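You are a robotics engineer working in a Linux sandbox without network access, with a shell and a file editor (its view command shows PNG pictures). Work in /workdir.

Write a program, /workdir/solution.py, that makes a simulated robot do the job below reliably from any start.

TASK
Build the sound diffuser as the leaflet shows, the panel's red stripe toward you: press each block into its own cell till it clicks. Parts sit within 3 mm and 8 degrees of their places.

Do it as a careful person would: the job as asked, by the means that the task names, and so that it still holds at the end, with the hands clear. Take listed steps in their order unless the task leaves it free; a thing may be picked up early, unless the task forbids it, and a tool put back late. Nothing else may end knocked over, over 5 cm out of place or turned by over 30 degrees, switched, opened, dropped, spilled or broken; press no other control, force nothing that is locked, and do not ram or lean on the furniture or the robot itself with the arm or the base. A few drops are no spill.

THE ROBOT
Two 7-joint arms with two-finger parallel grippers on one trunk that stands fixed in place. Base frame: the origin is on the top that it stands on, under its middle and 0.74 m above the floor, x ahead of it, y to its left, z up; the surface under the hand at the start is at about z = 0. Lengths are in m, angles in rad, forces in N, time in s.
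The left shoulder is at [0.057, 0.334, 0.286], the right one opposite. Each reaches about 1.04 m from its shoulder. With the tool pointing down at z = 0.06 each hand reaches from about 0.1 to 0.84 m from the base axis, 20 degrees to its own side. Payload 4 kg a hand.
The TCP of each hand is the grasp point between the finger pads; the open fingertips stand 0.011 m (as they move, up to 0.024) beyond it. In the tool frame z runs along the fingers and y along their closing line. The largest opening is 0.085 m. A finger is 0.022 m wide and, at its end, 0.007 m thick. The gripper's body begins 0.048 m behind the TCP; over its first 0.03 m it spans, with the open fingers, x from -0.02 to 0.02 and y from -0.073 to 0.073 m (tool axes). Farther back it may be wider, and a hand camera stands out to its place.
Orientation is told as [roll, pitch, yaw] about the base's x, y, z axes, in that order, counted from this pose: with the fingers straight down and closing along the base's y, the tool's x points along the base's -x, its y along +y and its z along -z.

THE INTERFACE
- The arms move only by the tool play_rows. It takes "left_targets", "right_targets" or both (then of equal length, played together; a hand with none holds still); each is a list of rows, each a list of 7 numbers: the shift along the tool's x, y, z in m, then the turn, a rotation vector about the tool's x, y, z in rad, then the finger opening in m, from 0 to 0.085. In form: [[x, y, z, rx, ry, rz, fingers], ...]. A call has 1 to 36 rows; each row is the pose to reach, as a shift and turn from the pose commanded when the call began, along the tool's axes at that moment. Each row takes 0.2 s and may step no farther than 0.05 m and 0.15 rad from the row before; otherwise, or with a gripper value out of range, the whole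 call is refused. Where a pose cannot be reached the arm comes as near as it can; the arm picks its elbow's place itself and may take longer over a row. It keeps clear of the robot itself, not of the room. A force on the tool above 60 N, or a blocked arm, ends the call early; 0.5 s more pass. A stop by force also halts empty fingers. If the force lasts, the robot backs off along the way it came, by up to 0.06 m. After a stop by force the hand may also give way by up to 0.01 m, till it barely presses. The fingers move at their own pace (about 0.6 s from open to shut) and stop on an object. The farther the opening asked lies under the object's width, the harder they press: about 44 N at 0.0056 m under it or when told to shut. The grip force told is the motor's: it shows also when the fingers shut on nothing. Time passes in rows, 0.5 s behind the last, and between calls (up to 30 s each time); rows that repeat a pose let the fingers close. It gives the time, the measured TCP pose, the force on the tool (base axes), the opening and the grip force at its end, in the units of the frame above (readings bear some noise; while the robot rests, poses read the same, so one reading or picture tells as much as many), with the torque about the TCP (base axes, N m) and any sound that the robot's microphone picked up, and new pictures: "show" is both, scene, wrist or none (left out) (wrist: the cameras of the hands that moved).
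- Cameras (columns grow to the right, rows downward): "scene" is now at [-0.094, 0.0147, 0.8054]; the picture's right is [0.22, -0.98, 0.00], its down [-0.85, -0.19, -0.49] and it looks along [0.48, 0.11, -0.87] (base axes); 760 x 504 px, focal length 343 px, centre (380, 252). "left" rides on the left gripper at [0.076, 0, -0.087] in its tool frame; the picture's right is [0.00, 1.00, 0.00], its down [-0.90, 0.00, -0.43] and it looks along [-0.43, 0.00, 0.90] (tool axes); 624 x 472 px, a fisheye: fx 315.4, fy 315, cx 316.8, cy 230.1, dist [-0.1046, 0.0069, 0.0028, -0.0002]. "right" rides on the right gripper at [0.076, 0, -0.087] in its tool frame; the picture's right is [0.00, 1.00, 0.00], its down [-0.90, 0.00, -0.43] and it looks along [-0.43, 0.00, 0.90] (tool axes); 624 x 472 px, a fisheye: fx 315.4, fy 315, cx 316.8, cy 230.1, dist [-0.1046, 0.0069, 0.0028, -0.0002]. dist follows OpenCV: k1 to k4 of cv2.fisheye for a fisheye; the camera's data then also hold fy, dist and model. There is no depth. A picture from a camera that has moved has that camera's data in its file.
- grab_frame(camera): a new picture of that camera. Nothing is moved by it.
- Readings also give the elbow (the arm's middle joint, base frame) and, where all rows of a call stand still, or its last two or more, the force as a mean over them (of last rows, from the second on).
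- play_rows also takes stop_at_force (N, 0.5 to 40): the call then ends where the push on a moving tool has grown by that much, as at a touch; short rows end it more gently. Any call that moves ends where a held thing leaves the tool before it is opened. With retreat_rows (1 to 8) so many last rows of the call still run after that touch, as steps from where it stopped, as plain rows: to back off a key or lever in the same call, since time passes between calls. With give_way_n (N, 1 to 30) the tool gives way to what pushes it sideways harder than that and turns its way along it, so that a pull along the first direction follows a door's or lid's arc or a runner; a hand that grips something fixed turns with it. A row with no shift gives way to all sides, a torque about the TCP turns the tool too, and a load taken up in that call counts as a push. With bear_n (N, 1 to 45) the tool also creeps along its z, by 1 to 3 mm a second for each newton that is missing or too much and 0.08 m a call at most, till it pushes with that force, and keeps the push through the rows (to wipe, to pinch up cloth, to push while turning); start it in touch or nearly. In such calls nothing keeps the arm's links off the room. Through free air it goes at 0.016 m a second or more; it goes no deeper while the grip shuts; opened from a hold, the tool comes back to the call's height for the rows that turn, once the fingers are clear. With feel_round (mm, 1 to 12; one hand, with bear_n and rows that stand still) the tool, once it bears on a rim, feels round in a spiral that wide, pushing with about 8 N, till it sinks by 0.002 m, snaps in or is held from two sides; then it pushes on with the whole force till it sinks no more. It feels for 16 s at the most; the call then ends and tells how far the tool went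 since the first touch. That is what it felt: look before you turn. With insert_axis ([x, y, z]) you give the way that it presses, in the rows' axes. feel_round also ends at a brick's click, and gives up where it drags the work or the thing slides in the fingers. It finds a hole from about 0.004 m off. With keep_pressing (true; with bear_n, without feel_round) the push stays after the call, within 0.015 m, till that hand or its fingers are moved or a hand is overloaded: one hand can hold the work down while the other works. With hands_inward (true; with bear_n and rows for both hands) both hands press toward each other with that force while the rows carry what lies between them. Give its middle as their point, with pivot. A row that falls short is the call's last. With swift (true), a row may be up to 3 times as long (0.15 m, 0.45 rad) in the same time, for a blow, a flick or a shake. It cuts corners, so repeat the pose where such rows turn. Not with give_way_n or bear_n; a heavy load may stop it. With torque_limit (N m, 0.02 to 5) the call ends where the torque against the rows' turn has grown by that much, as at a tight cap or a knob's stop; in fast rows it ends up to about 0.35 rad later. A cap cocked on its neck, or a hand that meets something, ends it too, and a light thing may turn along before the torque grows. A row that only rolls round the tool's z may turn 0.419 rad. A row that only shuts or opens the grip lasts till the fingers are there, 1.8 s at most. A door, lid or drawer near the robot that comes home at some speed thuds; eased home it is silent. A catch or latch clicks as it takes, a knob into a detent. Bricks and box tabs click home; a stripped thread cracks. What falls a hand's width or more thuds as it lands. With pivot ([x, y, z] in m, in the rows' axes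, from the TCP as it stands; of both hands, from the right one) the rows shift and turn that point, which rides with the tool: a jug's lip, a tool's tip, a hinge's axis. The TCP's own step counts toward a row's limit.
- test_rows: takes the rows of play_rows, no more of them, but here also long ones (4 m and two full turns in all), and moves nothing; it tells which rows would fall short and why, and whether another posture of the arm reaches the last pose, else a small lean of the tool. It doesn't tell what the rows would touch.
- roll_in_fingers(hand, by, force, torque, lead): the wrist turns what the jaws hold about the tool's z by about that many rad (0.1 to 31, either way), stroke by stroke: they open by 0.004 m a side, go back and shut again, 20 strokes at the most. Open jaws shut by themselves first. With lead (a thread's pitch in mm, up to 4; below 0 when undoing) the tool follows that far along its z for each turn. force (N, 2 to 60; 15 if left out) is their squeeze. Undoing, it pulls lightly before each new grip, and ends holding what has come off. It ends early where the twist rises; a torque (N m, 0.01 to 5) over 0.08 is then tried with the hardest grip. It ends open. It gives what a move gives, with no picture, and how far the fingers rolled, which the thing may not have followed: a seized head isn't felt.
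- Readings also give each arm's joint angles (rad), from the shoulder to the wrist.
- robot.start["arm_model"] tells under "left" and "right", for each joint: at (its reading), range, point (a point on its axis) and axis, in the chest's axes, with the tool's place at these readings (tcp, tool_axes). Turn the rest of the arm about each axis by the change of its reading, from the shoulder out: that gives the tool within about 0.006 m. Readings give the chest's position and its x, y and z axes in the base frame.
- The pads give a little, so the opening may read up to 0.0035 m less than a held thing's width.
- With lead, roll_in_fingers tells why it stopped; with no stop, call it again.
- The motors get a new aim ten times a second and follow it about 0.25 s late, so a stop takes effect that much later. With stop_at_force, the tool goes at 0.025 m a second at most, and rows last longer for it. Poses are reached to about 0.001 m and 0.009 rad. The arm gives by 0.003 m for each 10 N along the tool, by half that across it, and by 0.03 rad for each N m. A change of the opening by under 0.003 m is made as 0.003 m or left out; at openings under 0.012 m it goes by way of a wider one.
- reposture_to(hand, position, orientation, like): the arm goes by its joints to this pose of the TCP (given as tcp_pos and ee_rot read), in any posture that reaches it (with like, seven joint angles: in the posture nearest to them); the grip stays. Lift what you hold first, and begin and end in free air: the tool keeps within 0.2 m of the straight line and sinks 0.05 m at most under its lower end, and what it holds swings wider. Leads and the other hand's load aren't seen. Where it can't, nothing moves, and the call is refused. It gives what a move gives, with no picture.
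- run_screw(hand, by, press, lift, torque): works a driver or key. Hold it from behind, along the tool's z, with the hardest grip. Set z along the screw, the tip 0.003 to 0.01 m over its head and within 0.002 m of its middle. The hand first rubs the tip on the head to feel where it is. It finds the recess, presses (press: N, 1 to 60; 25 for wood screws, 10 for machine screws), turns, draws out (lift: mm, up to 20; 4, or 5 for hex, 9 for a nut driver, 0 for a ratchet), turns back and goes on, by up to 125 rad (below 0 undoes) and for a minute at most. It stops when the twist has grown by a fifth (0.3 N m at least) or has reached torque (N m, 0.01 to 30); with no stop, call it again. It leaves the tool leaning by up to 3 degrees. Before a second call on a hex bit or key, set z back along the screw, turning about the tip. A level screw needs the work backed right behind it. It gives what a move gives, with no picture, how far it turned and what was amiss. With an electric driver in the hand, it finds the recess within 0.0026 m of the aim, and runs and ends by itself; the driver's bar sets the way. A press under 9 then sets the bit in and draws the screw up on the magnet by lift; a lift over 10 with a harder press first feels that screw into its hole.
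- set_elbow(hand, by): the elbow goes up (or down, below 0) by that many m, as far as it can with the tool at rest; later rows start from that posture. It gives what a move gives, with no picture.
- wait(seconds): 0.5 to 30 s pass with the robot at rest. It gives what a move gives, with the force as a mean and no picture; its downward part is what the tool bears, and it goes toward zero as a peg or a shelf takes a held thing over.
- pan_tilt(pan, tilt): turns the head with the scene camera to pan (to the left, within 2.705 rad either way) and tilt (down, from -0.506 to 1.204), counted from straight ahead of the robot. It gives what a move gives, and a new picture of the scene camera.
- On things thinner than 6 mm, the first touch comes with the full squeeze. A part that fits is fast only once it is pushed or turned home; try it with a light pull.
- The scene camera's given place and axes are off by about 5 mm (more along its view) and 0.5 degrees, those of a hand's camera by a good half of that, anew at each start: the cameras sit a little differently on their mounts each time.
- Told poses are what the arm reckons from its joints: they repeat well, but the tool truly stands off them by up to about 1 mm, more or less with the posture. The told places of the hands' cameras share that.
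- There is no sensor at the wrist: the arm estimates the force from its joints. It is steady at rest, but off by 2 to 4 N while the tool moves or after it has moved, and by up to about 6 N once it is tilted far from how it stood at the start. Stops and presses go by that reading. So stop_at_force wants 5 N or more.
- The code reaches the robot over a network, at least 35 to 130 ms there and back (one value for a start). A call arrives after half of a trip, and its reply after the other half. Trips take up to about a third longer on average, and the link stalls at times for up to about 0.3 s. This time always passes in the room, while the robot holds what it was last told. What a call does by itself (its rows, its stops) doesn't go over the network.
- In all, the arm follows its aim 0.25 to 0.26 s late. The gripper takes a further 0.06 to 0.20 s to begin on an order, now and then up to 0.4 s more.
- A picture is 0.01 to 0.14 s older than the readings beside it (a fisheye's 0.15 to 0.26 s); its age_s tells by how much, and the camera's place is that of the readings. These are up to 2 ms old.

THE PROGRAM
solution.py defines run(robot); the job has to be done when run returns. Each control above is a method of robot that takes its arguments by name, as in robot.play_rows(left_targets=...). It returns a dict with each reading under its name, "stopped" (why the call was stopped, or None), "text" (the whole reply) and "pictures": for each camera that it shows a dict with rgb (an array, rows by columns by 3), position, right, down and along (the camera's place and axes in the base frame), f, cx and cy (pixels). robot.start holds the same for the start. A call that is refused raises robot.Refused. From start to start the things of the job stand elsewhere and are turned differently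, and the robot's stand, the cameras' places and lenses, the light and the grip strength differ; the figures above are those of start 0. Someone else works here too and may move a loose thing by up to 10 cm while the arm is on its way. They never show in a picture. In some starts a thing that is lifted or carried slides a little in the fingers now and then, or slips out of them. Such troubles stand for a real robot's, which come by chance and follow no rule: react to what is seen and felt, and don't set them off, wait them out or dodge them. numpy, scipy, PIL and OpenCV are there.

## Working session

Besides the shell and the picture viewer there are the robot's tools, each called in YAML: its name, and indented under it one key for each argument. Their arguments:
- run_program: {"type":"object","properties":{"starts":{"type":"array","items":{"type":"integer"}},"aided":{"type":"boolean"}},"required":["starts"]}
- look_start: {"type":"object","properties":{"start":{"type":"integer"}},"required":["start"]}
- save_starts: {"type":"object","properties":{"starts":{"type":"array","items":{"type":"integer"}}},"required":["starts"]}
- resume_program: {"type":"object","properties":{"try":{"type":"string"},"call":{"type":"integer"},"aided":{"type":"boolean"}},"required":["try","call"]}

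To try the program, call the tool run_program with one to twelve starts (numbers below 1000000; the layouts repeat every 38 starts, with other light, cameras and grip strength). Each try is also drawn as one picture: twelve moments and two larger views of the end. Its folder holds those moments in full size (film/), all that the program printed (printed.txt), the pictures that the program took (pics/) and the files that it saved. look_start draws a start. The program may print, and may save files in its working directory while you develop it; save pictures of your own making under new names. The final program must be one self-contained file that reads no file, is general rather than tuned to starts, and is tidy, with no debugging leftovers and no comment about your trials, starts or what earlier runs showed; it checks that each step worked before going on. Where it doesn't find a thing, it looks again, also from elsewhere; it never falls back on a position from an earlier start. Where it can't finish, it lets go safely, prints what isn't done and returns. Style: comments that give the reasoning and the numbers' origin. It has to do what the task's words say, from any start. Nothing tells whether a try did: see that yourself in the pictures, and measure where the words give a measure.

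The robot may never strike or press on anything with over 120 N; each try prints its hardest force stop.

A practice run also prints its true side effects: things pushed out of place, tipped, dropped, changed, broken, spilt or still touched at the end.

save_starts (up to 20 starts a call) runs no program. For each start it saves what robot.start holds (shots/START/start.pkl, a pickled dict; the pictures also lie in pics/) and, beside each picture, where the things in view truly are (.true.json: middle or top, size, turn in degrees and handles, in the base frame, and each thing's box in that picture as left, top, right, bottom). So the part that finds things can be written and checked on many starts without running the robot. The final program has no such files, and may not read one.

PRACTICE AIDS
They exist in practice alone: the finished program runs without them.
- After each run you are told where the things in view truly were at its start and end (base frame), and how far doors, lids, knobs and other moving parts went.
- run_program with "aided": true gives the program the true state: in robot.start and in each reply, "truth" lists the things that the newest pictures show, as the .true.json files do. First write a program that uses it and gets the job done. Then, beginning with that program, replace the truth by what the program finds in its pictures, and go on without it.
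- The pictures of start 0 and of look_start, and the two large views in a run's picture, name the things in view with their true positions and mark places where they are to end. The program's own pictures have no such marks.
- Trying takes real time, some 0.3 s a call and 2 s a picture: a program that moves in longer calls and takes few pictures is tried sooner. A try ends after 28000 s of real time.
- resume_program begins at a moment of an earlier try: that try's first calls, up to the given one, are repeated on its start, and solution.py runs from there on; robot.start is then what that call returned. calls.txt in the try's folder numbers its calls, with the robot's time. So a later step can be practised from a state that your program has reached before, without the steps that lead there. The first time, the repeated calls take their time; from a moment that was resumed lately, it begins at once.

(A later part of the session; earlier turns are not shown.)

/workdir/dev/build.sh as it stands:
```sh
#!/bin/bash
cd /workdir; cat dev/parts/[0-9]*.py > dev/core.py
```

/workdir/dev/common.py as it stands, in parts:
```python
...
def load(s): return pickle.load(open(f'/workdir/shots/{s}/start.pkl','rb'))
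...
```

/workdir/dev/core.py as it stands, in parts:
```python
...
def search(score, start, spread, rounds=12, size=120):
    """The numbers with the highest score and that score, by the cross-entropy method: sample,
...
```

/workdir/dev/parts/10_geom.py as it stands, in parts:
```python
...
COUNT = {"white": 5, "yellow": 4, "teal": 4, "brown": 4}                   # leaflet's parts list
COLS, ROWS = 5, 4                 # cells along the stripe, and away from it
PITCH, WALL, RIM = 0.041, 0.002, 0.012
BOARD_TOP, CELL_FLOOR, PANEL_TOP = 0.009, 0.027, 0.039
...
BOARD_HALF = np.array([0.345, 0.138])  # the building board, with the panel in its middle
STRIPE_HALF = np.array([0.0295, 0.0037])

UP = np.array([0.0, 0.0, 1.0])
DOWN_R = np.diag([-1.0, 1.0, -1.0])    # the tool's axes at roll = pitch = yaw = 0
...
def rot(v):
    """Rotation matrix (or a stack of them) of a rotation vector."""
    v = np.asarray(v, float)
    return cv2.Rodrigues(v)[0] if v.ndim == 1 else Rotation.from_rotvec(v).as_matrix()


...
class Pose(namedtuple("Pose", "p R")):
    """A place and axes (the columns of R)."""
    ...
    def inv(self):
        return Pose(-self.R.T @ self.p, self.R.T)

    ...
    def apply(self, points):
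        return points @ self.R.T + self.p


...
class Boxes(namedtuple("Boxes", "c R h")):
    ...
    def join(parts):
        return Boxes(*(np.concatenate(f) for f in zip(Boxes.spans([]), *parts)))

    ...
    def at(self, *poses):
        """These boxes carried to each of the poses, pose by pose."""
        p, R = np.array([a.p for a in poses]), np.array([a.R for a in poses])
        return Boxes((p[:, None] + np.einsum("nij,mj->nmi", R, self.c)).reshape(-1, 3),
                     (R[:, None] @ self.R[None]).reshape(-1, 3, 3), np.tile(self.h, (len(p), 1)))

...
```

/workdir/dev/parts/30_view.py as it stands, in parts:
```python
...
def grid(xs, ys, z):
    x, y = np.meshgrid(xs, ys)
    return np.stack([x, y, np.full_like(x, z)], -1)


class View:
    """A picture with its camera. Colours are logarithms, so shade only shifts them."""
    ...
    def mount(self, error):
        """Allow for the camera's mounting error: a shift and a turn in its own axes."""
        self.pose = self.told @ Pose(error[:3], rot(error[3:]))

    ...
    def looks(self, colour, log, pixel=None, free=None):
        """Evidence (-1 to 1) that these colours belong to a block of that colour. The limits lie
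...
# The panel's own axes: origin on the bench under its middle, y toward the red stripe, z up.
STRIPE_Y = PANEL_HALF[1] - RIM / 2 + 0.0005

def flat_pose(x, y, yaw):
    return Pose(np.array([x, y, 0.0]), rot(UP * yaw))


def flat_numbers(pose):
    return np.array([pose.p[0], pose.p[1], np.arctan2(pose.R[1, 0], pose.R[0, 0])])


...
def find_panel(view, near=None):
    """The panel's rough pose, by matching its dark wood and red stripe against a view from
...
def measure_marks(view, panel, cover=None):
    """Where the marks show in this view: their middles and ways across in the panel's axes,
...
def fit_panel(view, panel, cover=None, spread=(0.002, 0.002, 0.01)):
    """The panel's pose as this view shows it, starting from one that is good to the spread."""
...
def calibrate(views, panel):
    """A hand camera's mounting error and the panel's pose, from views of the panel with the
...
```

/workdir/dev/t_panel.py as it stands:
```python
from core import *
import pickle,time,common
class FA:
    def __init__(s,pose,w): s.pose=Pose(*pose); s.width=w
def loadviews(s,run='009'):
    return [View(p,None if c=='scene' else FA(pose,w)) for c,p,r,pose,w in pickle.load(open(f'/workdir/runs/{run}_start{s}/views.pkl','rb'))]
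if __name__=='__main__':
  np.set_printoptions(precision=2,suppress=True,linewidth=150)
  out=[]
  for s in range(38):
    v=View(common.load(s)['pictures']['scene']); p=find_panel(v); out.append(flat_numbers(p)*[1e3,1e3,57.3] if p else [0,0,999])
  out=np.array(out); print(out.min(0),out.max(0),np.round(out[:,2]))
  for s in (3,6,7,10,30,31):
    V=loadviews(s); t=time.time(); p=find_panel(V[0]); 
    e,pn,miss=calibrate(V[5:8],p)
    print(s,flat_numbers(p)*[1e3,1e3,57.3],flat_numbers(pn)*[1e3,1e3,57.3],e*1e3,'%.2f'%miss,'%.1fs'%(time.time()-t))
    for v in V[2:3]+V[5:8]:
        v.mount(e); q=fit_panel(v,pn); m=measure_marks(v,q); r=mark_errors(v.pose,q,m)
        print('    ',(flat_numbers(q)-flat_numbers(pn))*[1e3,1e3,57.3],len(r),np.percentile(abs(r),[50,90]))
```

```bash
cd /workdir/dev; cat >> t_scale.py <<'E'
    f=least_squares(res,np.zeros(7),args=(0,),loss='cauchy',f_scale=0.7,x_scale=0.01); e2=f.x[:6]
    vs=[V[2],V[3]]+V[5:8]; M=[]
    for v in vs:
        v.mount(e); M.append(measure_marks(v,fit_panel(v,pn)))
    for v in vs: v.mount(e2)
    def r2(x,split=False):
        P=flat_pose(*(flat_numbers(pn)+x[:3])); out=[]
        for v,(mid,ac,rays) in zip(vs,M):
            eye=P.inv()@v.pose; r=rays@eye.R.T; hit=eye.p+r*((PANEL_TOP+x[5]-eye.p[2])/r[:,2])[:,None]
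            out.append(((hit-mid*[1+x[3],1+x[4],1])*ac).sum(1)*1000)
        return out if split else np.concatenate(out)
    g=least_squares(r2,np.zeros(6),loss='cauchy',f_scale=0.4,x_scale=0.01)
    print('    panel',(flat_numbers(pn)+g.x[:3])*1e3,'pitch %.2f %.2f top %.1f'%(41*(1+g.x[3]),41*(1+g.x[4]),39+g.x[5]*1e3),np.median(abs(g.fun)))
    r=np.concatenate(r2(g.x,True)); mid=np.concatenate([m[0] for m in M]); ac=np.concatenate([m[1] for m in M])
    for ax in (0,1):
        k=abs(ac[:,ax])>.5; key=np.round(mid[k,ax]*1e3,1); print('      ',{float(q):round(float(np.median((r[k]*ac[k,ax])[key==q])),1) for q in np.unique(key)})
E
python3 t_scale.py | grep -v px
```

```text
3 22 panel cal [ 1.9 -2.9  0.3 -3.6  3.9  0.9]
    panel [420.5  -8.8   0.9] pitch 42.04 41.66 top 36.0 0.6918586616379008
       {-101.5: 0.1, -61.5: -0.2, -29.5: 0.8, -20.5: 0.1, 20.5: -0.0, 29.5: -1.2, 61.5: 0.5, 101.5: -0.7}
       {-81.0: 1.0, -41.0: -0.5, 0.0: -0.1, 41.0: 0.3, 81.0: -0.2, 83.8: 2.2, 91.2: 1.4}
6 21 panel cal [ 1.2 -2.1  2.   0.4 -2.   0.4]
    panel [421.5  -9.   -2.3] pitch 42.36 42.44 top 33.2 0.5495088430239239
       {-101.5: 0.2, -61.5: -0.3, -29.5: 0.6, -20.5: -0.0, 20.5: -0.2, 29.5: 0.0, 61.5: -0.0, 101.5: -0.4}
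       {-81.0: 2.4, -41.0: -0.1, 0.0: -0.0, 41.0: 0.1, 81.0: -0.3, 83.8: 0.9, 91.2: 0.5}
7 19 panel cal [-0.3  0.5  2.6  6.4 -1.   2.8]
    panel [419.5  -8.9   0.5] pitch 41.94 41.74 top 36.7 0.35092564644552404
       {-101.5: 0.4, -61.5: -0.5, -29.5: 0.3, -20.5: -0.2, 20.5: 0.2, 29.5: -0.4, 61.5: 0.3, 101.5: -0.6}
       {-81.0: 2.0, -41.0: -0.2, 0.0: -0.1, 41.0: 0.3, 81.0: -0.2, 83.8: 1.1, 91.2: 0.5}
10 16 panel cal [-0.3  1.2  6.6  1.9  1.1  0.2]
    panel [420.5  -9.9  -1.2] pitch 42.40 42.39 top 34.2 0.33687273501845083
       {-101.5: 0.1, -61.5: -0.2, -29.5: -0.1, -20.5: -0.0, 20.5: 0.1, 29.5: -0.7, 61.5: 0.4, 101.5: -1.1}
       {-81.0: 0.2, -41.0: -0.4, 0.0: -0.0, 41.0: 0.2, 81.0: -0.1, 83.8: 1.3, 91.2: 0.7}
30 20 panel cal [ 4.2 -0.1  7.8 -0.2  0.6  3.2]
    panel [420.9  -9.9   0.2] pitch 41.97 41.95 top 36.7 0.4380218149632048
       {-101.5: -0.4, -61.5: -0.3, -29.5: 0.3, -20.5: 0.1, 20.5: 0.2, 29.5: -0.5, 61.5: 0.5, 101.5: -0.8}
       {-81.0: 0.2, -41.0: -0.5, 0.0: -0.1, 41.0: 0.3, 81.0: -0.1, 83.8: 1.6, 91.2: 0.5}
31 11 panel cal [ 1.8  2.3 12.5  2.6  2.6  2.6]
    panel [419.5  -8.8  -1.4] pitch 41.87 41.69 top 39.2 0.33215493609506375
       {-101.5: 0.3, -61.5: 0.0, -29.5: 0.5, -20.5: -0.1, 20.5: 0.1, 29.5: -0.4, 61.5: 0.1, 101.5: -0.5}
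       {-81.0: 0.3, -41.0: -0.2, 0.0: -0.1, 41.0: 0.1, 81.0: -0.2, 83.8: 0.7, 91.2: 0.2}
```

```bash
cd /workdir/dev; sed -i 's/PITCH, WALL, RIM = 0.041, 0.002, 0.012/PITCH, WALL, RIM = 0.042, 0.003, 0.012/; s/STRIPE_HALF = np.array(\[0.0295, 0.0037\])/STRIPE_HALF = np.array([0.030, 0.0035])/' parts/10_geom.py; ./build.sh; sed -i 's/41\*(1/42*(1/g; s/+x\[5\]-eye/+0*x[5]-eye/' t_scale.py; python3 t_scale.py | grep -v "[0-9]\.[0-9]\] .*pxx"; grep -i -h "white" ../runs/00[78]_start0/*.txt | head
```

```text
3 24 panel cal [ 2.3 -2.5 -4.3 -4.5  2.8  1. ]
    [ 1.8 -4.  -2.5 -5.2  0.3 -0.7  0. ] 0.29 px
    [ 2.2 -4.  -0.6 -5.1 -1.  -0.9 -5.3] 0.25 px
    panel [419.6  -8.4   2.5] pitch 41.84 41.48 top 39.0 0.5943303800167479
       {-103.5: 0.1, -63.0: 0.8, -30.0: 1.5, -21.0: 0.8, 21.0: 0.9, 30.0: -0.1, 63.0: 0.8, 103.5: -0.2}
       {-82.5: 0.4, -42.0: -0.2, 0.0: 0.0, 42.0: 0.3, 82.5: -0.2, 85.5: 1.6, 92.5: 1.0}
6 20 panel cal [ 1.5 -1.5 -2.6  0.7 -2.7  0.6]
    [ 0.5 -3.3 -0.8  1.  -0.9  3.8  0. ] 0.18 px
    [ 1.  -3.3 -2.9  1.  -2.1  3.7  5. ] 0.17 px
    panel [419.9  -8.4   0.8] pitch 41.74 41.51 top 39.0 0.6551024911502085
       {-103.5: 0.5, -63.0: 0.9, -30.0: 1.8, -21.0: 1.1, 21.0: 0.7, 30.0: 0.6, 63.0: 0.8, 103.5: 0.1}
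       {-82.5: 2.1, -42.0: -0.0, 0.0: -0.0, 42.0: 0.1, 82.5: -0.3, 85.5: 0.7, 92.5: 0.5}
7 20 panel cal [-0.1  0.9 -1.9  5.7 -1.9  4.3]
    [ 0.1  0.1  0.7  5.1 -1.2 -4.6  0. ] 0.18 px
    [-0.1  0.1  1.4  5.3 -0.7 -4.5 -1.8] 0.19 px
    panel [419.3  -8.8   0.6] pitch 41.62 41.49 top 39.0 0.3264546522808026
       {-103.5: 0.4, -63.0: -0.3, -30.0: 0.4, -21.0: -0.1, 21.0: 0.1, 30.0: -0.0, 63.0: 0.2, 103.5: -0.0}
       {-82.5: 1.8, -42.0: 0.0, 0.0: -0.1, 42.0: -0.0, 82.5: -0.1, 85.5: 1.0, 92.5: 0.6}
10 17 panel cal [-0.1  1.4  2.1  0.   0.5 -0.1]
    [-0.8  1.8  3.7  5.1  3.9 -4.3  0. ] 0.22 px
    [-0.8  1.8  3.6  5.1  4.  -4.3  0.5] 0.22 px
    panel [420.7 -10.    0.4] pitch 41.82 41.78 top 39.0 0.5114440785331797
       {-103.5: 0.1, -63.0: -0.0, -30.0: -0.0, -21.0: -0.2, 21.0: -0.0, 30.0: -0.8, 63.0: -0.0, 103.5: -1.0}
       {-82.5: 0.5, -42.0: -0.0, 0.0: -0.0, 42.0: 0.1, 82.5: -0.2, 85.5: 1.0, 92.5: 1.0}
30 20 panel cal [ 4.2  0.4  3.4 -0.3  1.3  3.9]
    [ 2.5  0.7  5.   4.2  7.4 -0.3  0. ] 0.15 px
    [ 2.3  0.6  2.5  3.8  8.  -0.2  6.7] 0.15 px
    panel [421.1  -9.5   1.3] pitch 41.70 41.80 top 39.0 0.3861260515404877
       {-103.5: -0.9, -63.0: -0.1, -30.0: 0.1, -21.0: 0.1, 21.0: 0.0, 30.0: -0.8, 63.0: 0.2, 103.5: -0.3}
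       {-82.5: 0.1, -42.0: -0.3, 0.0: -0.0, 42.0: -0.1, 82.5: -0.6, 85.5: 1.1, 92.5: 0.5}
31 11 panel cal [1.9 2.8 8.2 2.  2.6 2.3]
    [ 1.7  1.9  8.9 -3.3  3.  -3.9  0. ] 0.07 px
    [ 1.9  2.1  7.  -2.8  2.6 -4.   5.1] 0.09 px
    panel [419.4  -8.9  -1.2] pitch 41.97 41.89 top 39.0 0.33261100980927494
       {-103.5: 0.1, -63.0: -0.0, -30.0: 0.1, -21.0: -0.1, 21.0: -0.0, 30.0: -0.3, 63.0: 0.1, 103.5: -0.2}
       {-82.5: 0.2, -42.0: -0.0, 0.0: -0.1, 42.0: -0.1, 82.5: -0.1, 85.5: 0.7, 92.5: 0.6}
```

```bash
cd /workdir/dev; sed -i 's/PITCH, WALL, RIM = 0.042/PITCH, WALL, RIM = 0.0416/' parts/10_geom.py; sed -i 's|RIM / 2 + 0.0005|RIM / 2 + 0.001|' parts/30_view.py; ./build.sh; python3 - <<'E'
import pickle,cv2,numpy as np
ims=[]
for s,i in ((3,3),(10,3),(31,3),(6,6),(10,7),(31,2)):
    d=pickle.load(open(f'/workdir/runs/009_start{s}/views.pkl','rb'))
    ims.append(d[i][1]['rgb'][...,::-1])
cv2.imwrite('v.jpg',np.vstack([np.hstack(ims[:3]),np.hstack(ims[3:])]),[1,92])
E
```

```text
(no output)
```

View /workdir/dev/v.jpg

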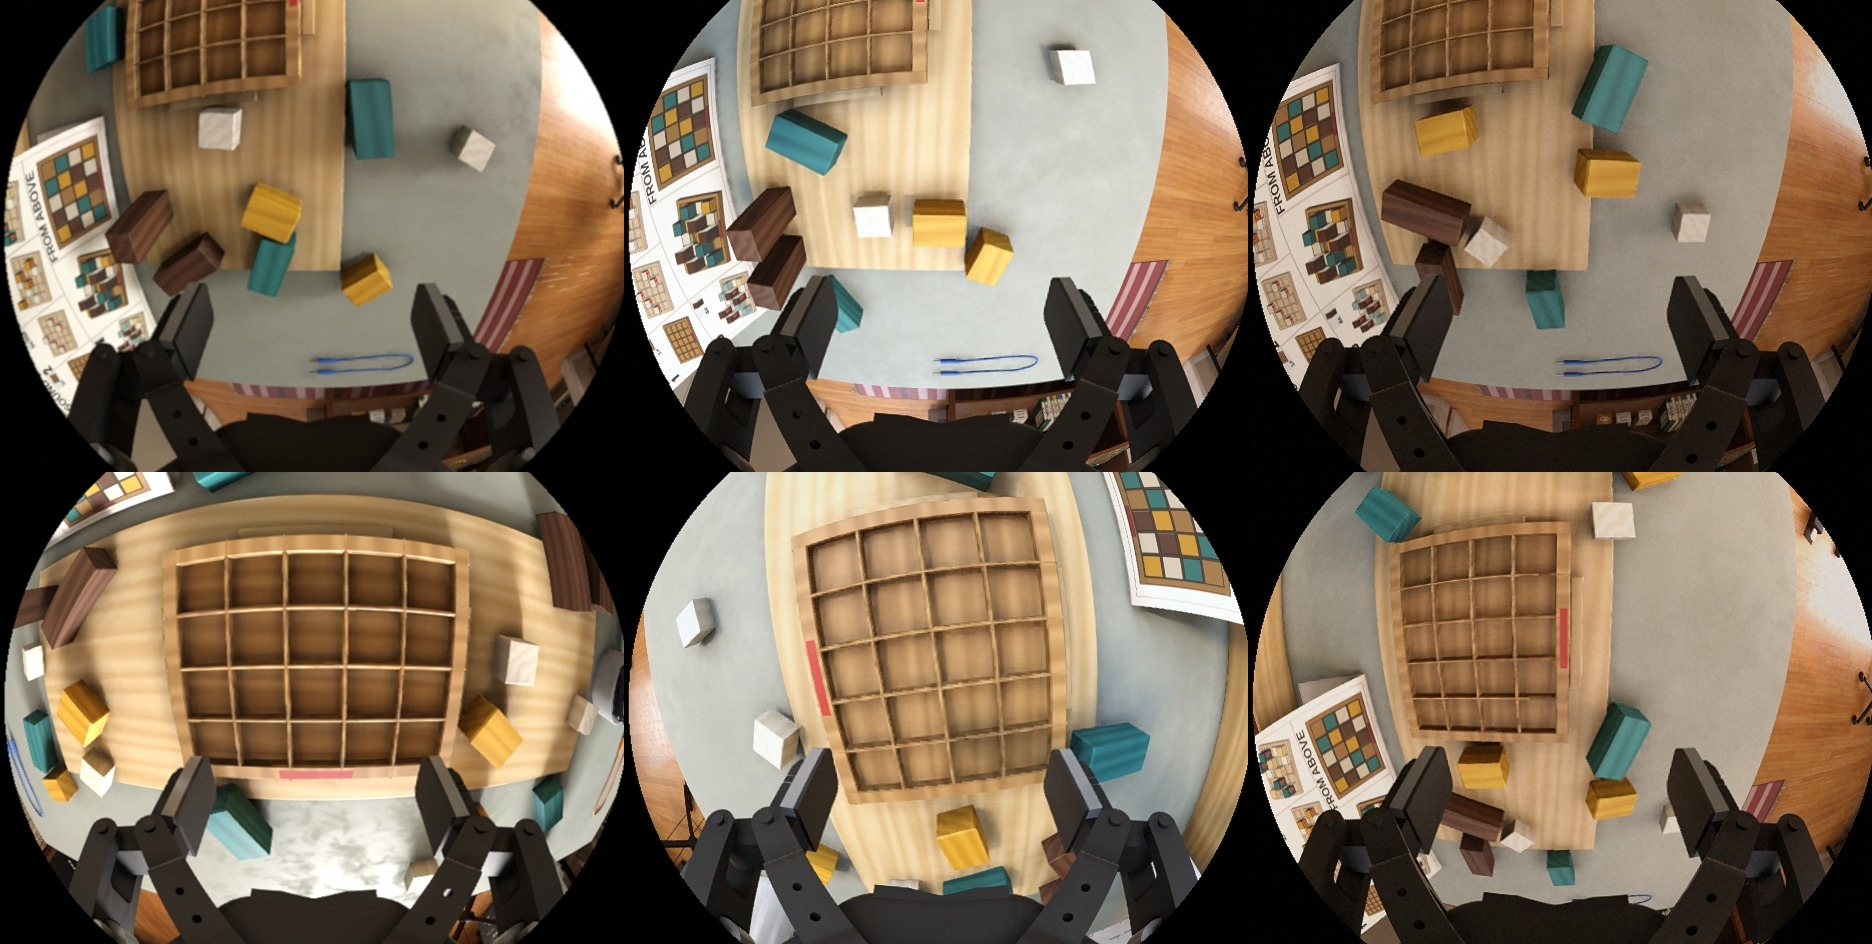

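```bash
cd /workdir/dev; cat > t_leaf.py <<'E'
from t_panel import *
from scipy.optimize import minimize
np.set_printoptions(precision=3,suppress=True,linewidth=150)
def plane(x):
    R=rot(UP*x[1])@rot([-x[2],0,0])@np.array([[-1,0,0],[0,0,1],[0,1,0.]]).T   # cols: right(-x), up(z), normal(+y)
    R=rot(UP*x[1])@rot([x[2],0,0])@np.array([[-1,0,0],[0,0,1],[0,1,0.]])
    return Pose(np.array([0.55,x[0],0]),R)
rows=[]
for s in (10,31,3):
    V=loadviews(s); p=find_panel(V[0]); e,pn,miss=calibrate(V[5:8],p)
    for v in V[1:8]: v.mount(e)
    V[0].mount(np.zeros(6))
    vs=[V[2],V[3],V[4],V[5],V[7]]
    G=grid(np.arange(-0.16,0.07,0.002),np.arange(0.17,0.02,-0.002),0)
    def cost(x):
        P=plane(x).apply(G); L=[v.at(P) for v in vs]; c=0;n=0
        for i in range(len(vs)):
            for j in range(i):
                m=(L[i][1]>.9)&(L[j][1]>.9)
                if m.sum()>500: c+=np.corrcoef(L[i][0][...,2][m],L[j][0][...,2][m])[0,1]*m.sum(); n+=m.sum()
        return -c/max(n,5000)
    x,sc=search(lambda X:np.array([-cost(x) for x in X]),[-0.19,0,0.4],[0.025,0.1,0.12],14,48)
    print(s,x,np.degrees(x[1:]),sc)
    G2=grid(np.arange(-0.42,0.14,0.001),np.arange(0.42,-0.02,-0.001),0); row=[]
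    for v in (V[3],View(common.load(s)['pictures']['left']),V[0]):
        log,f=v.at(plane(x).apply(G2)); im=np.clip(np.exp(log)-4,0,255).astype(np.uint8)[...,::-1].copy()
        for u in range(20,560,50):
            for w in range(20,440,50): cv2.circle(im,(u,w),1,(255,0,255),-1)
        cv2.circle(im,(420,420),4,(255,0,0),-1)
        row.append(im)
    rows.append(np.hstack(row))
cv2.imwrite('v.jpg',np.vstack(rows),[1,90])
E
python3 t_leaf.py
```

```text
10 [-0.202 -0.035  0.449] [-1.987 25.734] 0.9494338421761196
31 [-0.188  0.021  0.48 ] [ 1.223 27.48 ] 0.9368632616582782
3 [-0.173 -0.066  0.499] [-3.769 28.6  ] 0.8907194196062801
```

View /workdir/dev/v.jpg

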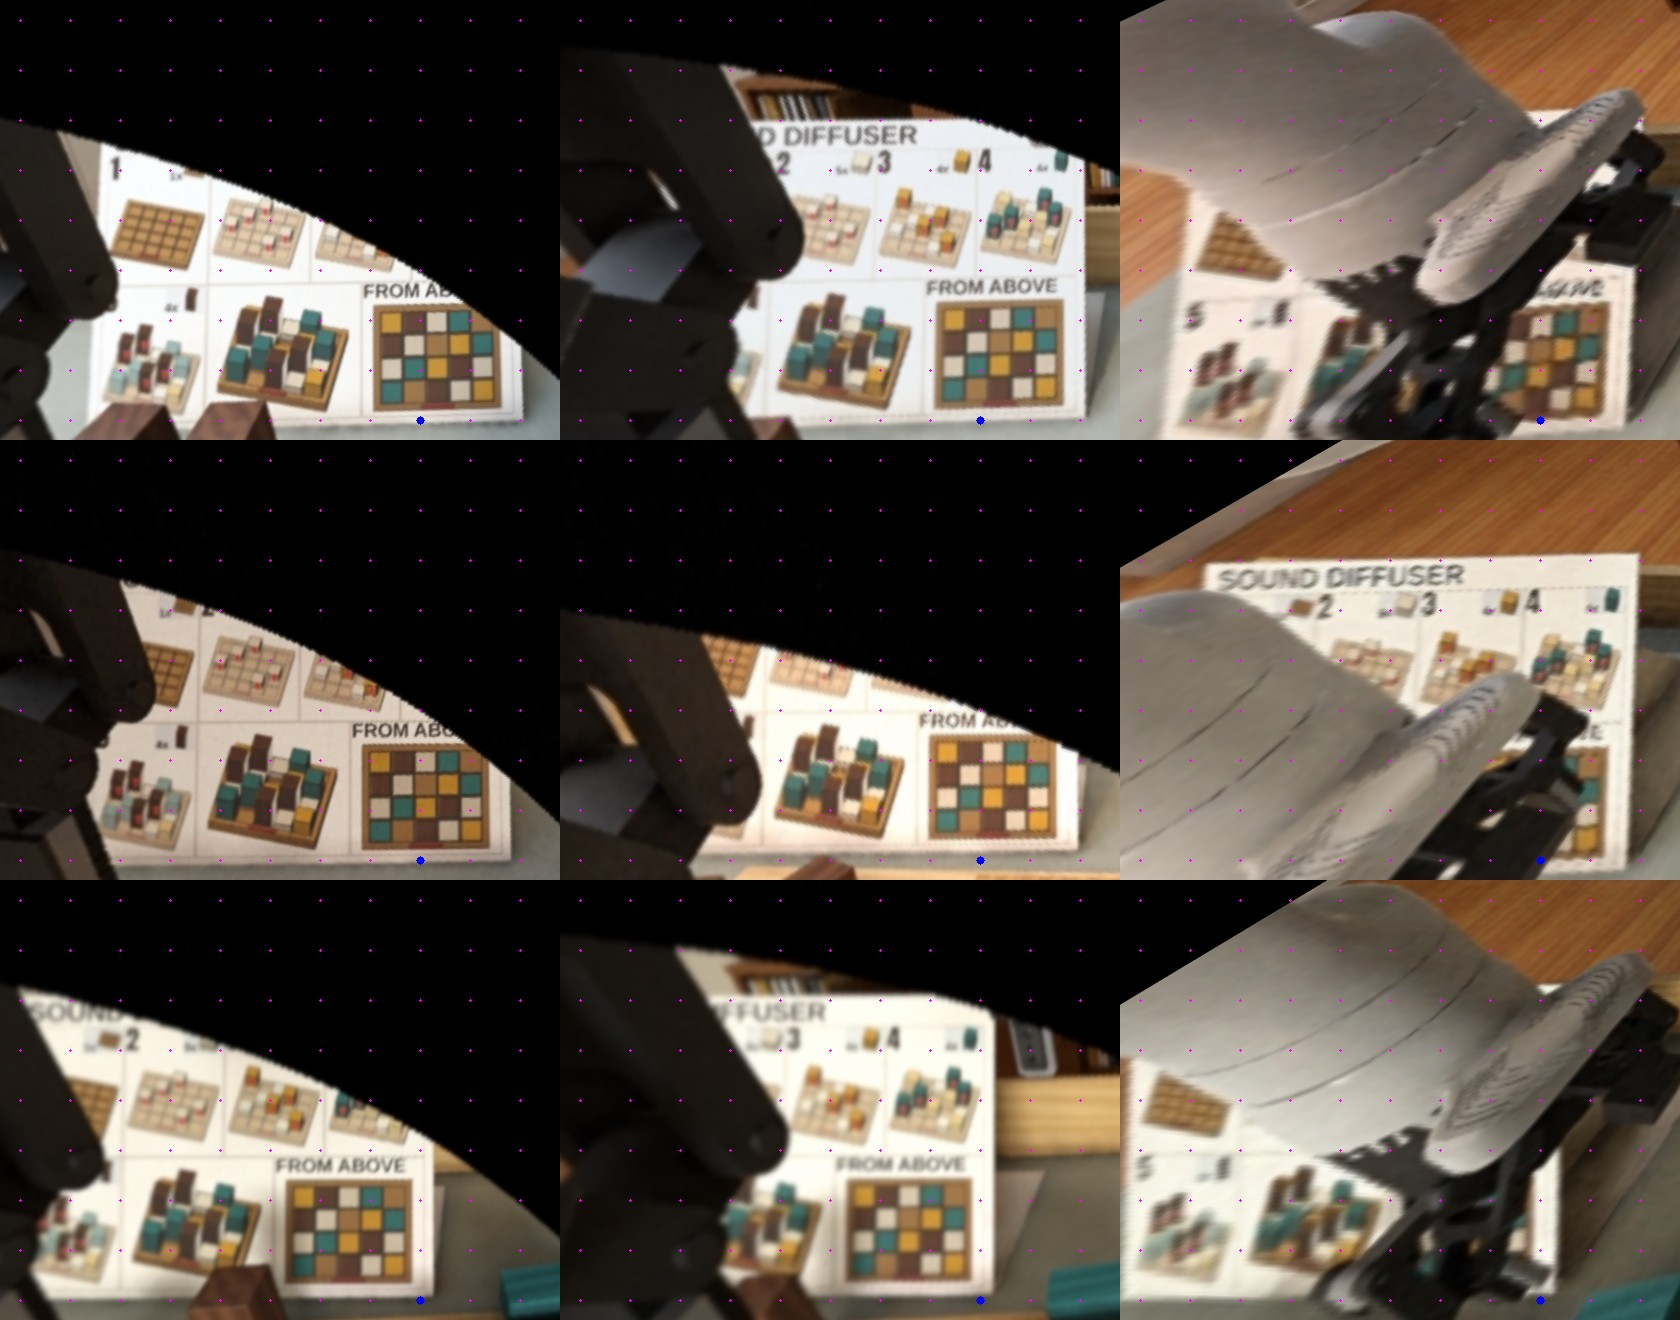

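```bash
cd /workdir; cat runs/009_start3/printed.txt | head; head -c 1500 runs/009_start3/calls.txt; echo; grep -h -i -m3 "short\|commanded" runs/*/printed.txt | cut -c1-600 | sort | uniq | head -12; python3 - <<'E'
import pickle
d=pickle.load(open('/workdir/shots/0/start.pkl','rb'))
print(d['arm_model']['left']['range'], d.keys())
import numpy as np
np.set_printoptions(precision=3,suppress=True,linewidth=170)
A=[]
for s in range(38):
    d=pickle.load(open(f'/workdir/shots/{s}/start.pkl','rb')); A.append(np.r_[d['left_tcp_pos'],d['left_ee_rot'],d['left_joint angles'],d['right_tcp_pos'],d['right_ee_rot'],d['right_joint angles']])
A=np.array(A); print(A.min(0)[:13],A.max(0)[:13],A.min(0)[13:],A.max(0)[13:],sep='\n')
print(np.array(d['arm_model']['left']['point']))
E
```

```text
no way right [0.25, -0.42, 0.33]
no way left [0.25, 0.45, 0.33]
no way left [0.25, 0.45, 0.33]
right [0.44, -0.01, 0.16] 0.1753 0.42 None
right [0.42, -0.03, 0.16] 0.1763 0.36 None
right [0.58, -0.04, 0.24] 0.2860 1.24 None
no way right [0.4, -0.01, 0.16]
real 52.84957575798035
1 1.8 s play_rows
2 3.1 s pan_tilt
3 3.2 s grab_frame
4 5.4 s play_rows
5 5.5 s grab_frame
6 7.5 s play_rows
7 7.6 s grab_frame
8 9.6 s play_rows
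9 9.7 s grab_frame
10 11.4 s play_rows
11 11.5 s grab_frame
12 13.9 s play_rows
13 14.0 s grab_frame
14 17.4 s play_rows
15 17.5 s grab_frame
16 20.7 s play_rows
17 20.7 s grab_frame
18 22.3 s play_rows
19 22.4 s grab_frame
20 23.4 s play_rows
21 23.5 s grab_frame
22 26.9 s play_rows
23 27.0 s grab_frame
24 27.8 s play_rows
25 27.9 s grab_frame

    [0.4198, -0.0726, 0.0674] [-0.002, 0.004, -0.001] F [-1.0, 0.9, 1.3] T [-0.07, -0.25, 0.27] 0.0381 42.7 stopped in row 12 (left hand): the force on the tool changed by as much as was asked; the commanded pose now lies on the row's line, as far along as the tool got {'t': 20.9, "left joints allow a turn about the tool's z of": [1.571, -6.109], 'stopped in row 12 (left hand)': "the force on the tool changed by as much as was asked; the commanded pose now lies on the row's line, as far along as the tool got"}
    [0.4203, -0.0708, 0.0825] [-0.009, 0.003, -0.002] F [0.6, 0.6, 1.9] T [-0.07, 0.07, 0.29] 0.0 32.5 stopped in row 4 (left hand): the force on the tool changed by as much as was asked; the commanded pose now lies on the row's line, as far along as the tool got {'t': 26.5, "left joints allow a turn about the tool's z of": [1.571, -6.109], 'stopped in row 4 (left hand)': "the force on the tool changed by as much as was asked; the commanded pose now lies on the row's line, as far along as the tool got"}
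    [0.4619, -0.0311, 0.068] [0.009, 0.0, 0.002] F [-0.7, -0.4, 1.0] T [-0.01, -0.07, 0.07] 0.0381 42.9 stopped in row 12 (left hand): the force on the tool changed by as much as was asked; the commanded pose now lies on the row's line, as far along as the tool got {'t': 50.6, "left joints allow a turn about the tool's z of": [1.396, -6.109], 'stopped in row 12 (left hand)': "the force on the tool changed by as much as was asked; the commanded pose now lies on the row's line, as far along as the tool got"}
{'stopped': 'stopped in row 5 (left hand): it sank and bears again, or is held from two sides; the commanded pose is now the measured one', 't': 111.2, 'left_tcp_pos': [0.4186, -0.0735, 0.0661], 'left_ee_rot': [0.0, 0.0, -0.003], 'left_ft_force': [-1.4, 1.1, 0.0], 'left_mean force': [0.13, 3.25, 8.11], 'left_wrist_torque': [0.06, -0.28, 0.19], 'left_gripper_width': 0.0381, 'left_grip_force': 43.2, "left joints allow a turn about the tool's z of": [1.571, -6.109], 'the left tool went since the first touch': [-0.0061, 0.0006, -0.0106], 'heard': 'snap', 'stopped in row 5 (left hand)': 'it sank an
{'stopped': None, 'text': "left hand would fall short: row 2 (row 2: the arm would meet the robot's body; short by 0.005 m and 0.0 rad; no clear posture reaches the last pose from here; it does with the tool turned by [-0.262, 0.0, 0.0] rad about the base axes)", 'left hand would fall short': "row 2 (row 2: the arm would meet the robot's body; short by 0.005 m and 0.0 rad; no clear posture reaches the last pose from here; it does with the tool turned by [-0.262, 0.0, 0.0] rad about the base axes)", 'pictures': {}}
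{'stopped': None, 'text': 'left hand would fall short: row 1, 2 (row 1: joint 6 at its end (1 is at the shoulder); short by 0.277 m and 0.0 rad; no clear posture reaches the last pose from here)', 'left hand would fall short': 'row 1, 2 (row 1: joint 6 at its end (1 is at the shoulder); short by 0.277 m and 0.0 rad; no clear posture reaches the last pose from here)', 'pictures': {}}
{'stopped': None, 'text': 'left hand would fall short: row 2 (row 2: joint 6 at its end (1 is at the shoulder); short by 0.769 m and 0.0 rad; no clear posture reaches the last pose from here)', 'left hand would fall short': 'row 2 (row 2: joint 6 at its end (1 is at the shoulder); short by 0.769 m and 0.0 rad; no clear posture reaches the last pose from here)', 'pictures': {}}
[[-3.05433, 3.05433], [-2.19911, 2.19911], [-3.05433, 3.05433], [0.03491, 2.53073], [-3.05433, 3.05433], [-2.04204, 2.04204], [-3.05433, 3.05433]] dict_keys(['stopped', 'text', 't', 'left_tcp_pos', 'left_ee_rot', 'left_ft_force', 'left_wrist_torque', 'left_gripper_width', 'left_grip_force', 'left_joint angles', 'left_elbow', 'right_tcp_pos', 'right_ee_rot', 'right_ft_force', 'right_wrist_torque', 'right_gripper_width', 'right_grip_force', 'right_joint angles', 'right_elbow', 'chest position', 'chest axes', 'head pan, tilt', 'pictures', 'arm_model'])
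[ 0.381  0.134  0.252 -0.007 -0.004 -0.005 -0.965  0.197 -1.716  1.395 -0.417  1.19  -2.653]
[0.506 0.372 0.361 0.002 0.002 0.005 0.754 0.668 1.173 1.742 0.67  1.613 2.815]
[ 0.365 -0.257  0.252 -0.002 -0.002 -0.002 -0.569  0.206 -1.237  1.391  0.066  1.21   2.386]
[ 0.526 -0.075  0.348  0.004  0.002  0.002  0.466  0.593 -0.286  1.628  0.543  1.478  2.576]
[[ 0.06   0.33  -0.128]
 [ 0.06   0.335  0.   ]
 [ 0.11   0.345  0.204]
 [ 0.158  0.343  0.409]
 [ 0.334  0.232  0.393]
 [ 0.424  0.178  0.385]
 [ 0.424  0.178  0.217]]
```

```bash
cd /workdir/dev; cat > parts/50_leaflet.py <<'E'
# ---------------------------------------------------------------- the leaflet
# The leaflet is an A3 sheet on a stand. Its own axes: origin in the middle of the "from above"
# diagram, x to the reader's right, y up the sheet. Measured on the rectified sheet:
SHEET = [-0.335, 0.085, -0.065, 0.232]
SHEET_LEAN, DIAGRAM_Z = 0.49, 0.060
DIAGRAM_PITCH, DIAGRAM_HALF = 0.023, np.array([0.0635, 0.0525])
DIAGRAM_CELLS = grid((np.arange(COLS) - (COLS - 1) / 2) * DIAGRAM_PITCH,
                     ((ROWS - 1) / 2 - np.arange(ROWS)) * DIAGRAM_PITCH, 0.0)
# The printed colours: red and blue against green, and green against the paper, as logarithms.
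INKS = {"white": (0.06, -0.12, -0.22), "yellow": (0.28, -1.05, -0.50), "teal": (-0.55, -0.03, -0.80),
        "brown": (0.36, -0.15, -1.25), None: (0.33, -0.47, -0.70)}


def sheet_axes(x):
    """The sheet's axes for rows of x, y, z, yaw, lean; at yaw 0 it faces +y."""
    return rot(UP * x[:, 3, None]) @ rot(np.eye(3)[0] * x[:, 4, None]) @ np.array([[-1.0, 0, 0], [0, 0, 1], [0, 1, 0]])


def diagram_score(view, x, reach):
    """How well the diagram shows at these poses, whatever its plan: a dark frame on pale paper,
    and cells that are plain inside and differ from their neighbours. Colours are compared at
    reach to either side of each border, so a long reach finds it from farther off."""
    R = sheet_axes(x)
    see = lambda points: view.at(x[:, None, :3] + points.reshape(-1, 3) @ R.transpose(0, 2, 1))
    differ = lambda a, b: np.minimum(np.linalg.norm(a[0] - b[0], axis=-1), 0.5) * (np.minimum(a[1], b[1]) > 0.9)
    score, middles = 0.0, DIAGRAM_CELLS.reshape(-1, 3)
    for axis, cells in enumerate((DIAGRAM_CELLS[:, :-1], DIAGRAM_CELLS[1:])):
        way = np.eye(3)[axis]
        before, after = (see(cells + way * (DIAGRAM_PITCH / 2 + s * reach)) for s in (-1, 1))
        low, high = (see(middles + way * s * (DIAGRAM_PITCH / 2 - reach)) for s in (-1, 1))
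        score = score + differ(before, after).mean(1) - differ(low, high).mean(1)
        for side in (-1, 1):
            edge = way * side * DIAGRAM_HALF[axis] + np.outer(np.linspace(-0.045, 0.045, 7), np.eye(3)[1 - axis])
            frame, paper = (see(edge + way * side * s * reach / 2) for s in (-1, 1))
            score = score + 0.25 * (np.clip(paper[0][..., 2] - frame[0][..., 2], -0.5, 1.2)
                                    * (np.minimum(paper[1], frame[1]) > 0.9)).mean(1)
    return score


def find_leaflet(views, panel):
    """The sheet's pose, or None. The diagram is sought where teal and yellow show close together."""
    facing, best = flat_numbers(panel)[2], (0.0, None)
    places = grid(np.arange(0.1, 1.0, 0.004), np.arange(-0.45, 0.45, 0.004), DIAGRAM_Z)
    for view in views:
        log, free = view.at(places)
        near = [cv2.dilate(np.uint8((view.looks(c, log) > 0) & (free > 0.9)), np.ones((15, 15))) > 0
                for c in ("teal", "yellow")]
        spots = places[near[0] & near[1]][::2]
        x = np.array([[*spot, facing + yaw, SHEET_LEAN] for spot in spots for yaw in np.arange(-0.4, 0.41, 0.16)])
        if not len(x):
            continue
        rough = np.concatenate([diagram_score(view, part, 0.006) for part in np.array_split(x, len(x) // 2000 + 1)])
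        for start in x[np.argsort(-rough)[:3]]:
            fine, score = search(lambda y: diagram_score(view, y, 0.003), start, [0.003, 0.003, 1e-4, 0.06, 0.01])
            if score > best[0]:
                best = (score, fine)
    return Pose(best[1][:3], sheet_axes(best[1][None])[0]) if best[0] > 1.0 else None


def read_plan(view, sheet):
    """The colour that belongs in each cell, or None unless this view shows every cell clearly
    and the colours add up to the parts list."""
    steps = np.linspace(-0.005, 0.005, 5)
    log, free = view.at(sheet.apply(DIAGRAM_CELLS.reshape(-1, 1, 3) + grid(steps, steps, 0.0).reshape(-1, 3)))
    margin = grid(np.array([-1, 1]) * (DIAGRAM_HALF[0] + 0.006), np.linspace(-0.05, 0.05, 11), 0.0)
    paper = view.at(sheet.apply(margin.reshape(-1, 3)))[0]
    red, green, blue = (np.median(log, 1) - np.median(paper[paper[:, 1] >= np.median(paper[:, 1])], 0)).T
    seen = np.c_[red - green, blue - green, green]
    # Shade changes the brightness most, so that counts half.
    misses = np.linalg.norm((seen[:, None] - np.array(list(INKS.values()))) * [1, 1, 0.5], axis=2)
    colours = [list(INKS)[i] for i in misses.argmin(1)]
    if free.min() < 0.9 or any(colours.count(c) != n for c, n in COUNT.items()):
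        return None
    return {divmod(i, COLS): colour for i, colour in enumerate(colours) if colour}


E
./build.sh; cat > t_leaf.py <<'E'
from t_panel import *
np.set_printoptions(precision=2,suppress=True,linewidth=150)
ref='ybwt_bw_ytwtybwt_bwy'; A={k:[] for k in 'wytb_'}
def stats(view,sheet):
    steps = np.linspace(-0.005, 0.005, 5)
    log, free = view.at(sheet.apply(DIAGRAM_CELLS.reshape(-1, 1, 3) + grid(steps, steps, 0.0).reshape(-1, 3)))
    margin = grid(np.array([-1, 1]) * (DIAGRAM_HALF[0] + 0.006), np.linspace(-0.05, 0.05, 11), 0.0)
    paper = view.at(sheet.apply(margin.reshape(-1, 3)))[0]
    red, green, blue = (np.median(log, 1) - np.median(paper[paper[:, 1] >= np.median(paper[:, 1])], 0)).T
    for k,v in zip(ref,np.c_[red - green, blue - green, green]): A[k].append(v)
def txt(p): return p and ''.join((p.get(divmod(i,5)) or '_')[0] for i in range(20))
for s in (3,6,7,10,30,31):
    V=loadviews(s); p=find_panel(V[0]); e,pn,miss=calibrate(V[5:8],p)
    for v in V[1:8]: v.mount(e)
    for i in (1,2,3,4):
        t=time.time(); sh=find_leaflet([V[i]],pn)
        if sh is None: print(s,i,None); continue
        yaw=np.arctan2(-sh.R[1,0],-sh.R[0,0]); lean=np.arcsin(sh.R[2,2]); pl=txt(read_plan(V[i],sh))
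        if pl==ref: stats(V[i],sh)
        print(s,i,sh.p*1e3,np.degrees([yaw,lean]),'%.2f'%diagram_score(V[i],np.array([[*sh.p,yaw,lean]]),0.003)[0],pl and pl==ref,'%.1fs'%(time.time()-t))
ok=0
for s in range(38):
    d=common.load(s); r=[]
    for c in ('left','right'):
        v=View(d['pictures'][c],FA((np.array(d[c+'_tcp_pos']),Rotation.from_euler('xyz',d[c+'_ee_rot']).as_matrix()@DOWN_R),0.085)); sh=find_leaflet([v],flat_pose(.42,0,0))
        pl=sh and txt(read_plan(v,sh)); r.append('-' if sh is None else '?' if pl is None else 'Y' if pl==ref else pl)
        if pl==ref: stats(v,sh)
        if sh and c=='right': r.append('(%.0f,%.0f,%.0f)'%(sh.p[0]*1e3,sh.p[1]*1e3,np.degrees(np.arctan2(-sh.R[1,0],-sh.R[0,0]))))
    print(s,''.join(r),end='; ')
print()
for k in A: a=np.array(A[k]); print(k,a.mean(0),a.min(0),a.max(0))
E
python3 t_leaf.py
```

```text
3 1 None
3 2 None
3 3 [ 619.58 -211.25   59.9 ] [-4.01 27.34] 1.35 True 0.2s
3 4 None
6 1 None
6 2 None
6 3 [ 636.09 -210.59   59.83] [-1.03 28.47] 1.31 True 0.2s
6 4 None
7 1 None
7 2 None
7 3 [ 617.77 -225.52   59.8 ] [-4.22 27.  ] 1.21 None 0.2s
7 4 None
10 1 None
10 2 [ 530.32 -227.18   59.89] [-0.97 27.9 ] 1.28 True 0.1s
10 3 [ 531.56 -226.51   59.92] [ 0.11 26.02] 1.06 None 0.1s
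10 4 None
30 1 None
30 2 None
30 3 [ 600.34 -206.74   60.  ] [-0.82 27.21] 1.37 True 0.2s
30 4 None
31 1 None
31 2 [ 544.17 -216.67   59.76] [ 1.52 27.45] 1.33 None 0.2s
31 3 [ 544.8  -214.45   60.  ] [ 2.22 25.23] 1.22 None 0.2s
31 4 None
0 ?Y(610,-230,1); 1 ??(534,-227,3); 2 Y?(550,-208,-0); 3 ?Y(622,-210,-4); 4 YY(586,-231,0); 5 YY(600,-237,1); 6 --; 7 ??(618,-225,-3); 8 -?(663,-221,1); 9 YY(644,-225,-4); 10 YY(533,-230,0); 11 -Y(623,-219,-1); 12 -?(662,-207,0); 13 -?(633,-227,-2); 14 ??(685,-234,-3); 15 Y-; 16 ??(595,-239,1); 17 ?-; 18 ?Y(568,-219,4); 19 -?(563,-232,2); 20 YY(581,-215,-3); 21 -?(639,-227,2); 22 YY(553,-237,5); 23 Y-; 24 --; 25 --; 26 ??(649,-207,-5); 27 ?Y(598,-207,1); 28 -Y(594,-220,0); 29 --; 30 ??(597,-204,-1); 31 --; 32 --; 33 Y-; 34 --; 35 ?Y(646,-226,2); 36 YY(559,-238,3); 37 -?(617,-213,-1); 
w [ 0.06 -0.11 -0.18] [ 0.01 -0.24 -0.49] [ 0.12 -0.07 -0.02]
y [ 0.26 -0.81 -0.43] [ 0.22 -0.94 -0.59] [ 0.33 -0.74 -0.26]
t [-0.49 -0.04 -0.7 ] [-0.62 -0.19 -1.15] [-0.35  0.01 -0.46]
b [ 0.3  -0.18 -1.15] [ 0.24 -0.39 -1.54] [ 0.39 -0.12 -0.87]
_ [ 0.26 -0.42 -0.65] [ 0.21 -0.55 -0.91] [ 0.33 -0.36 -0.45]
```

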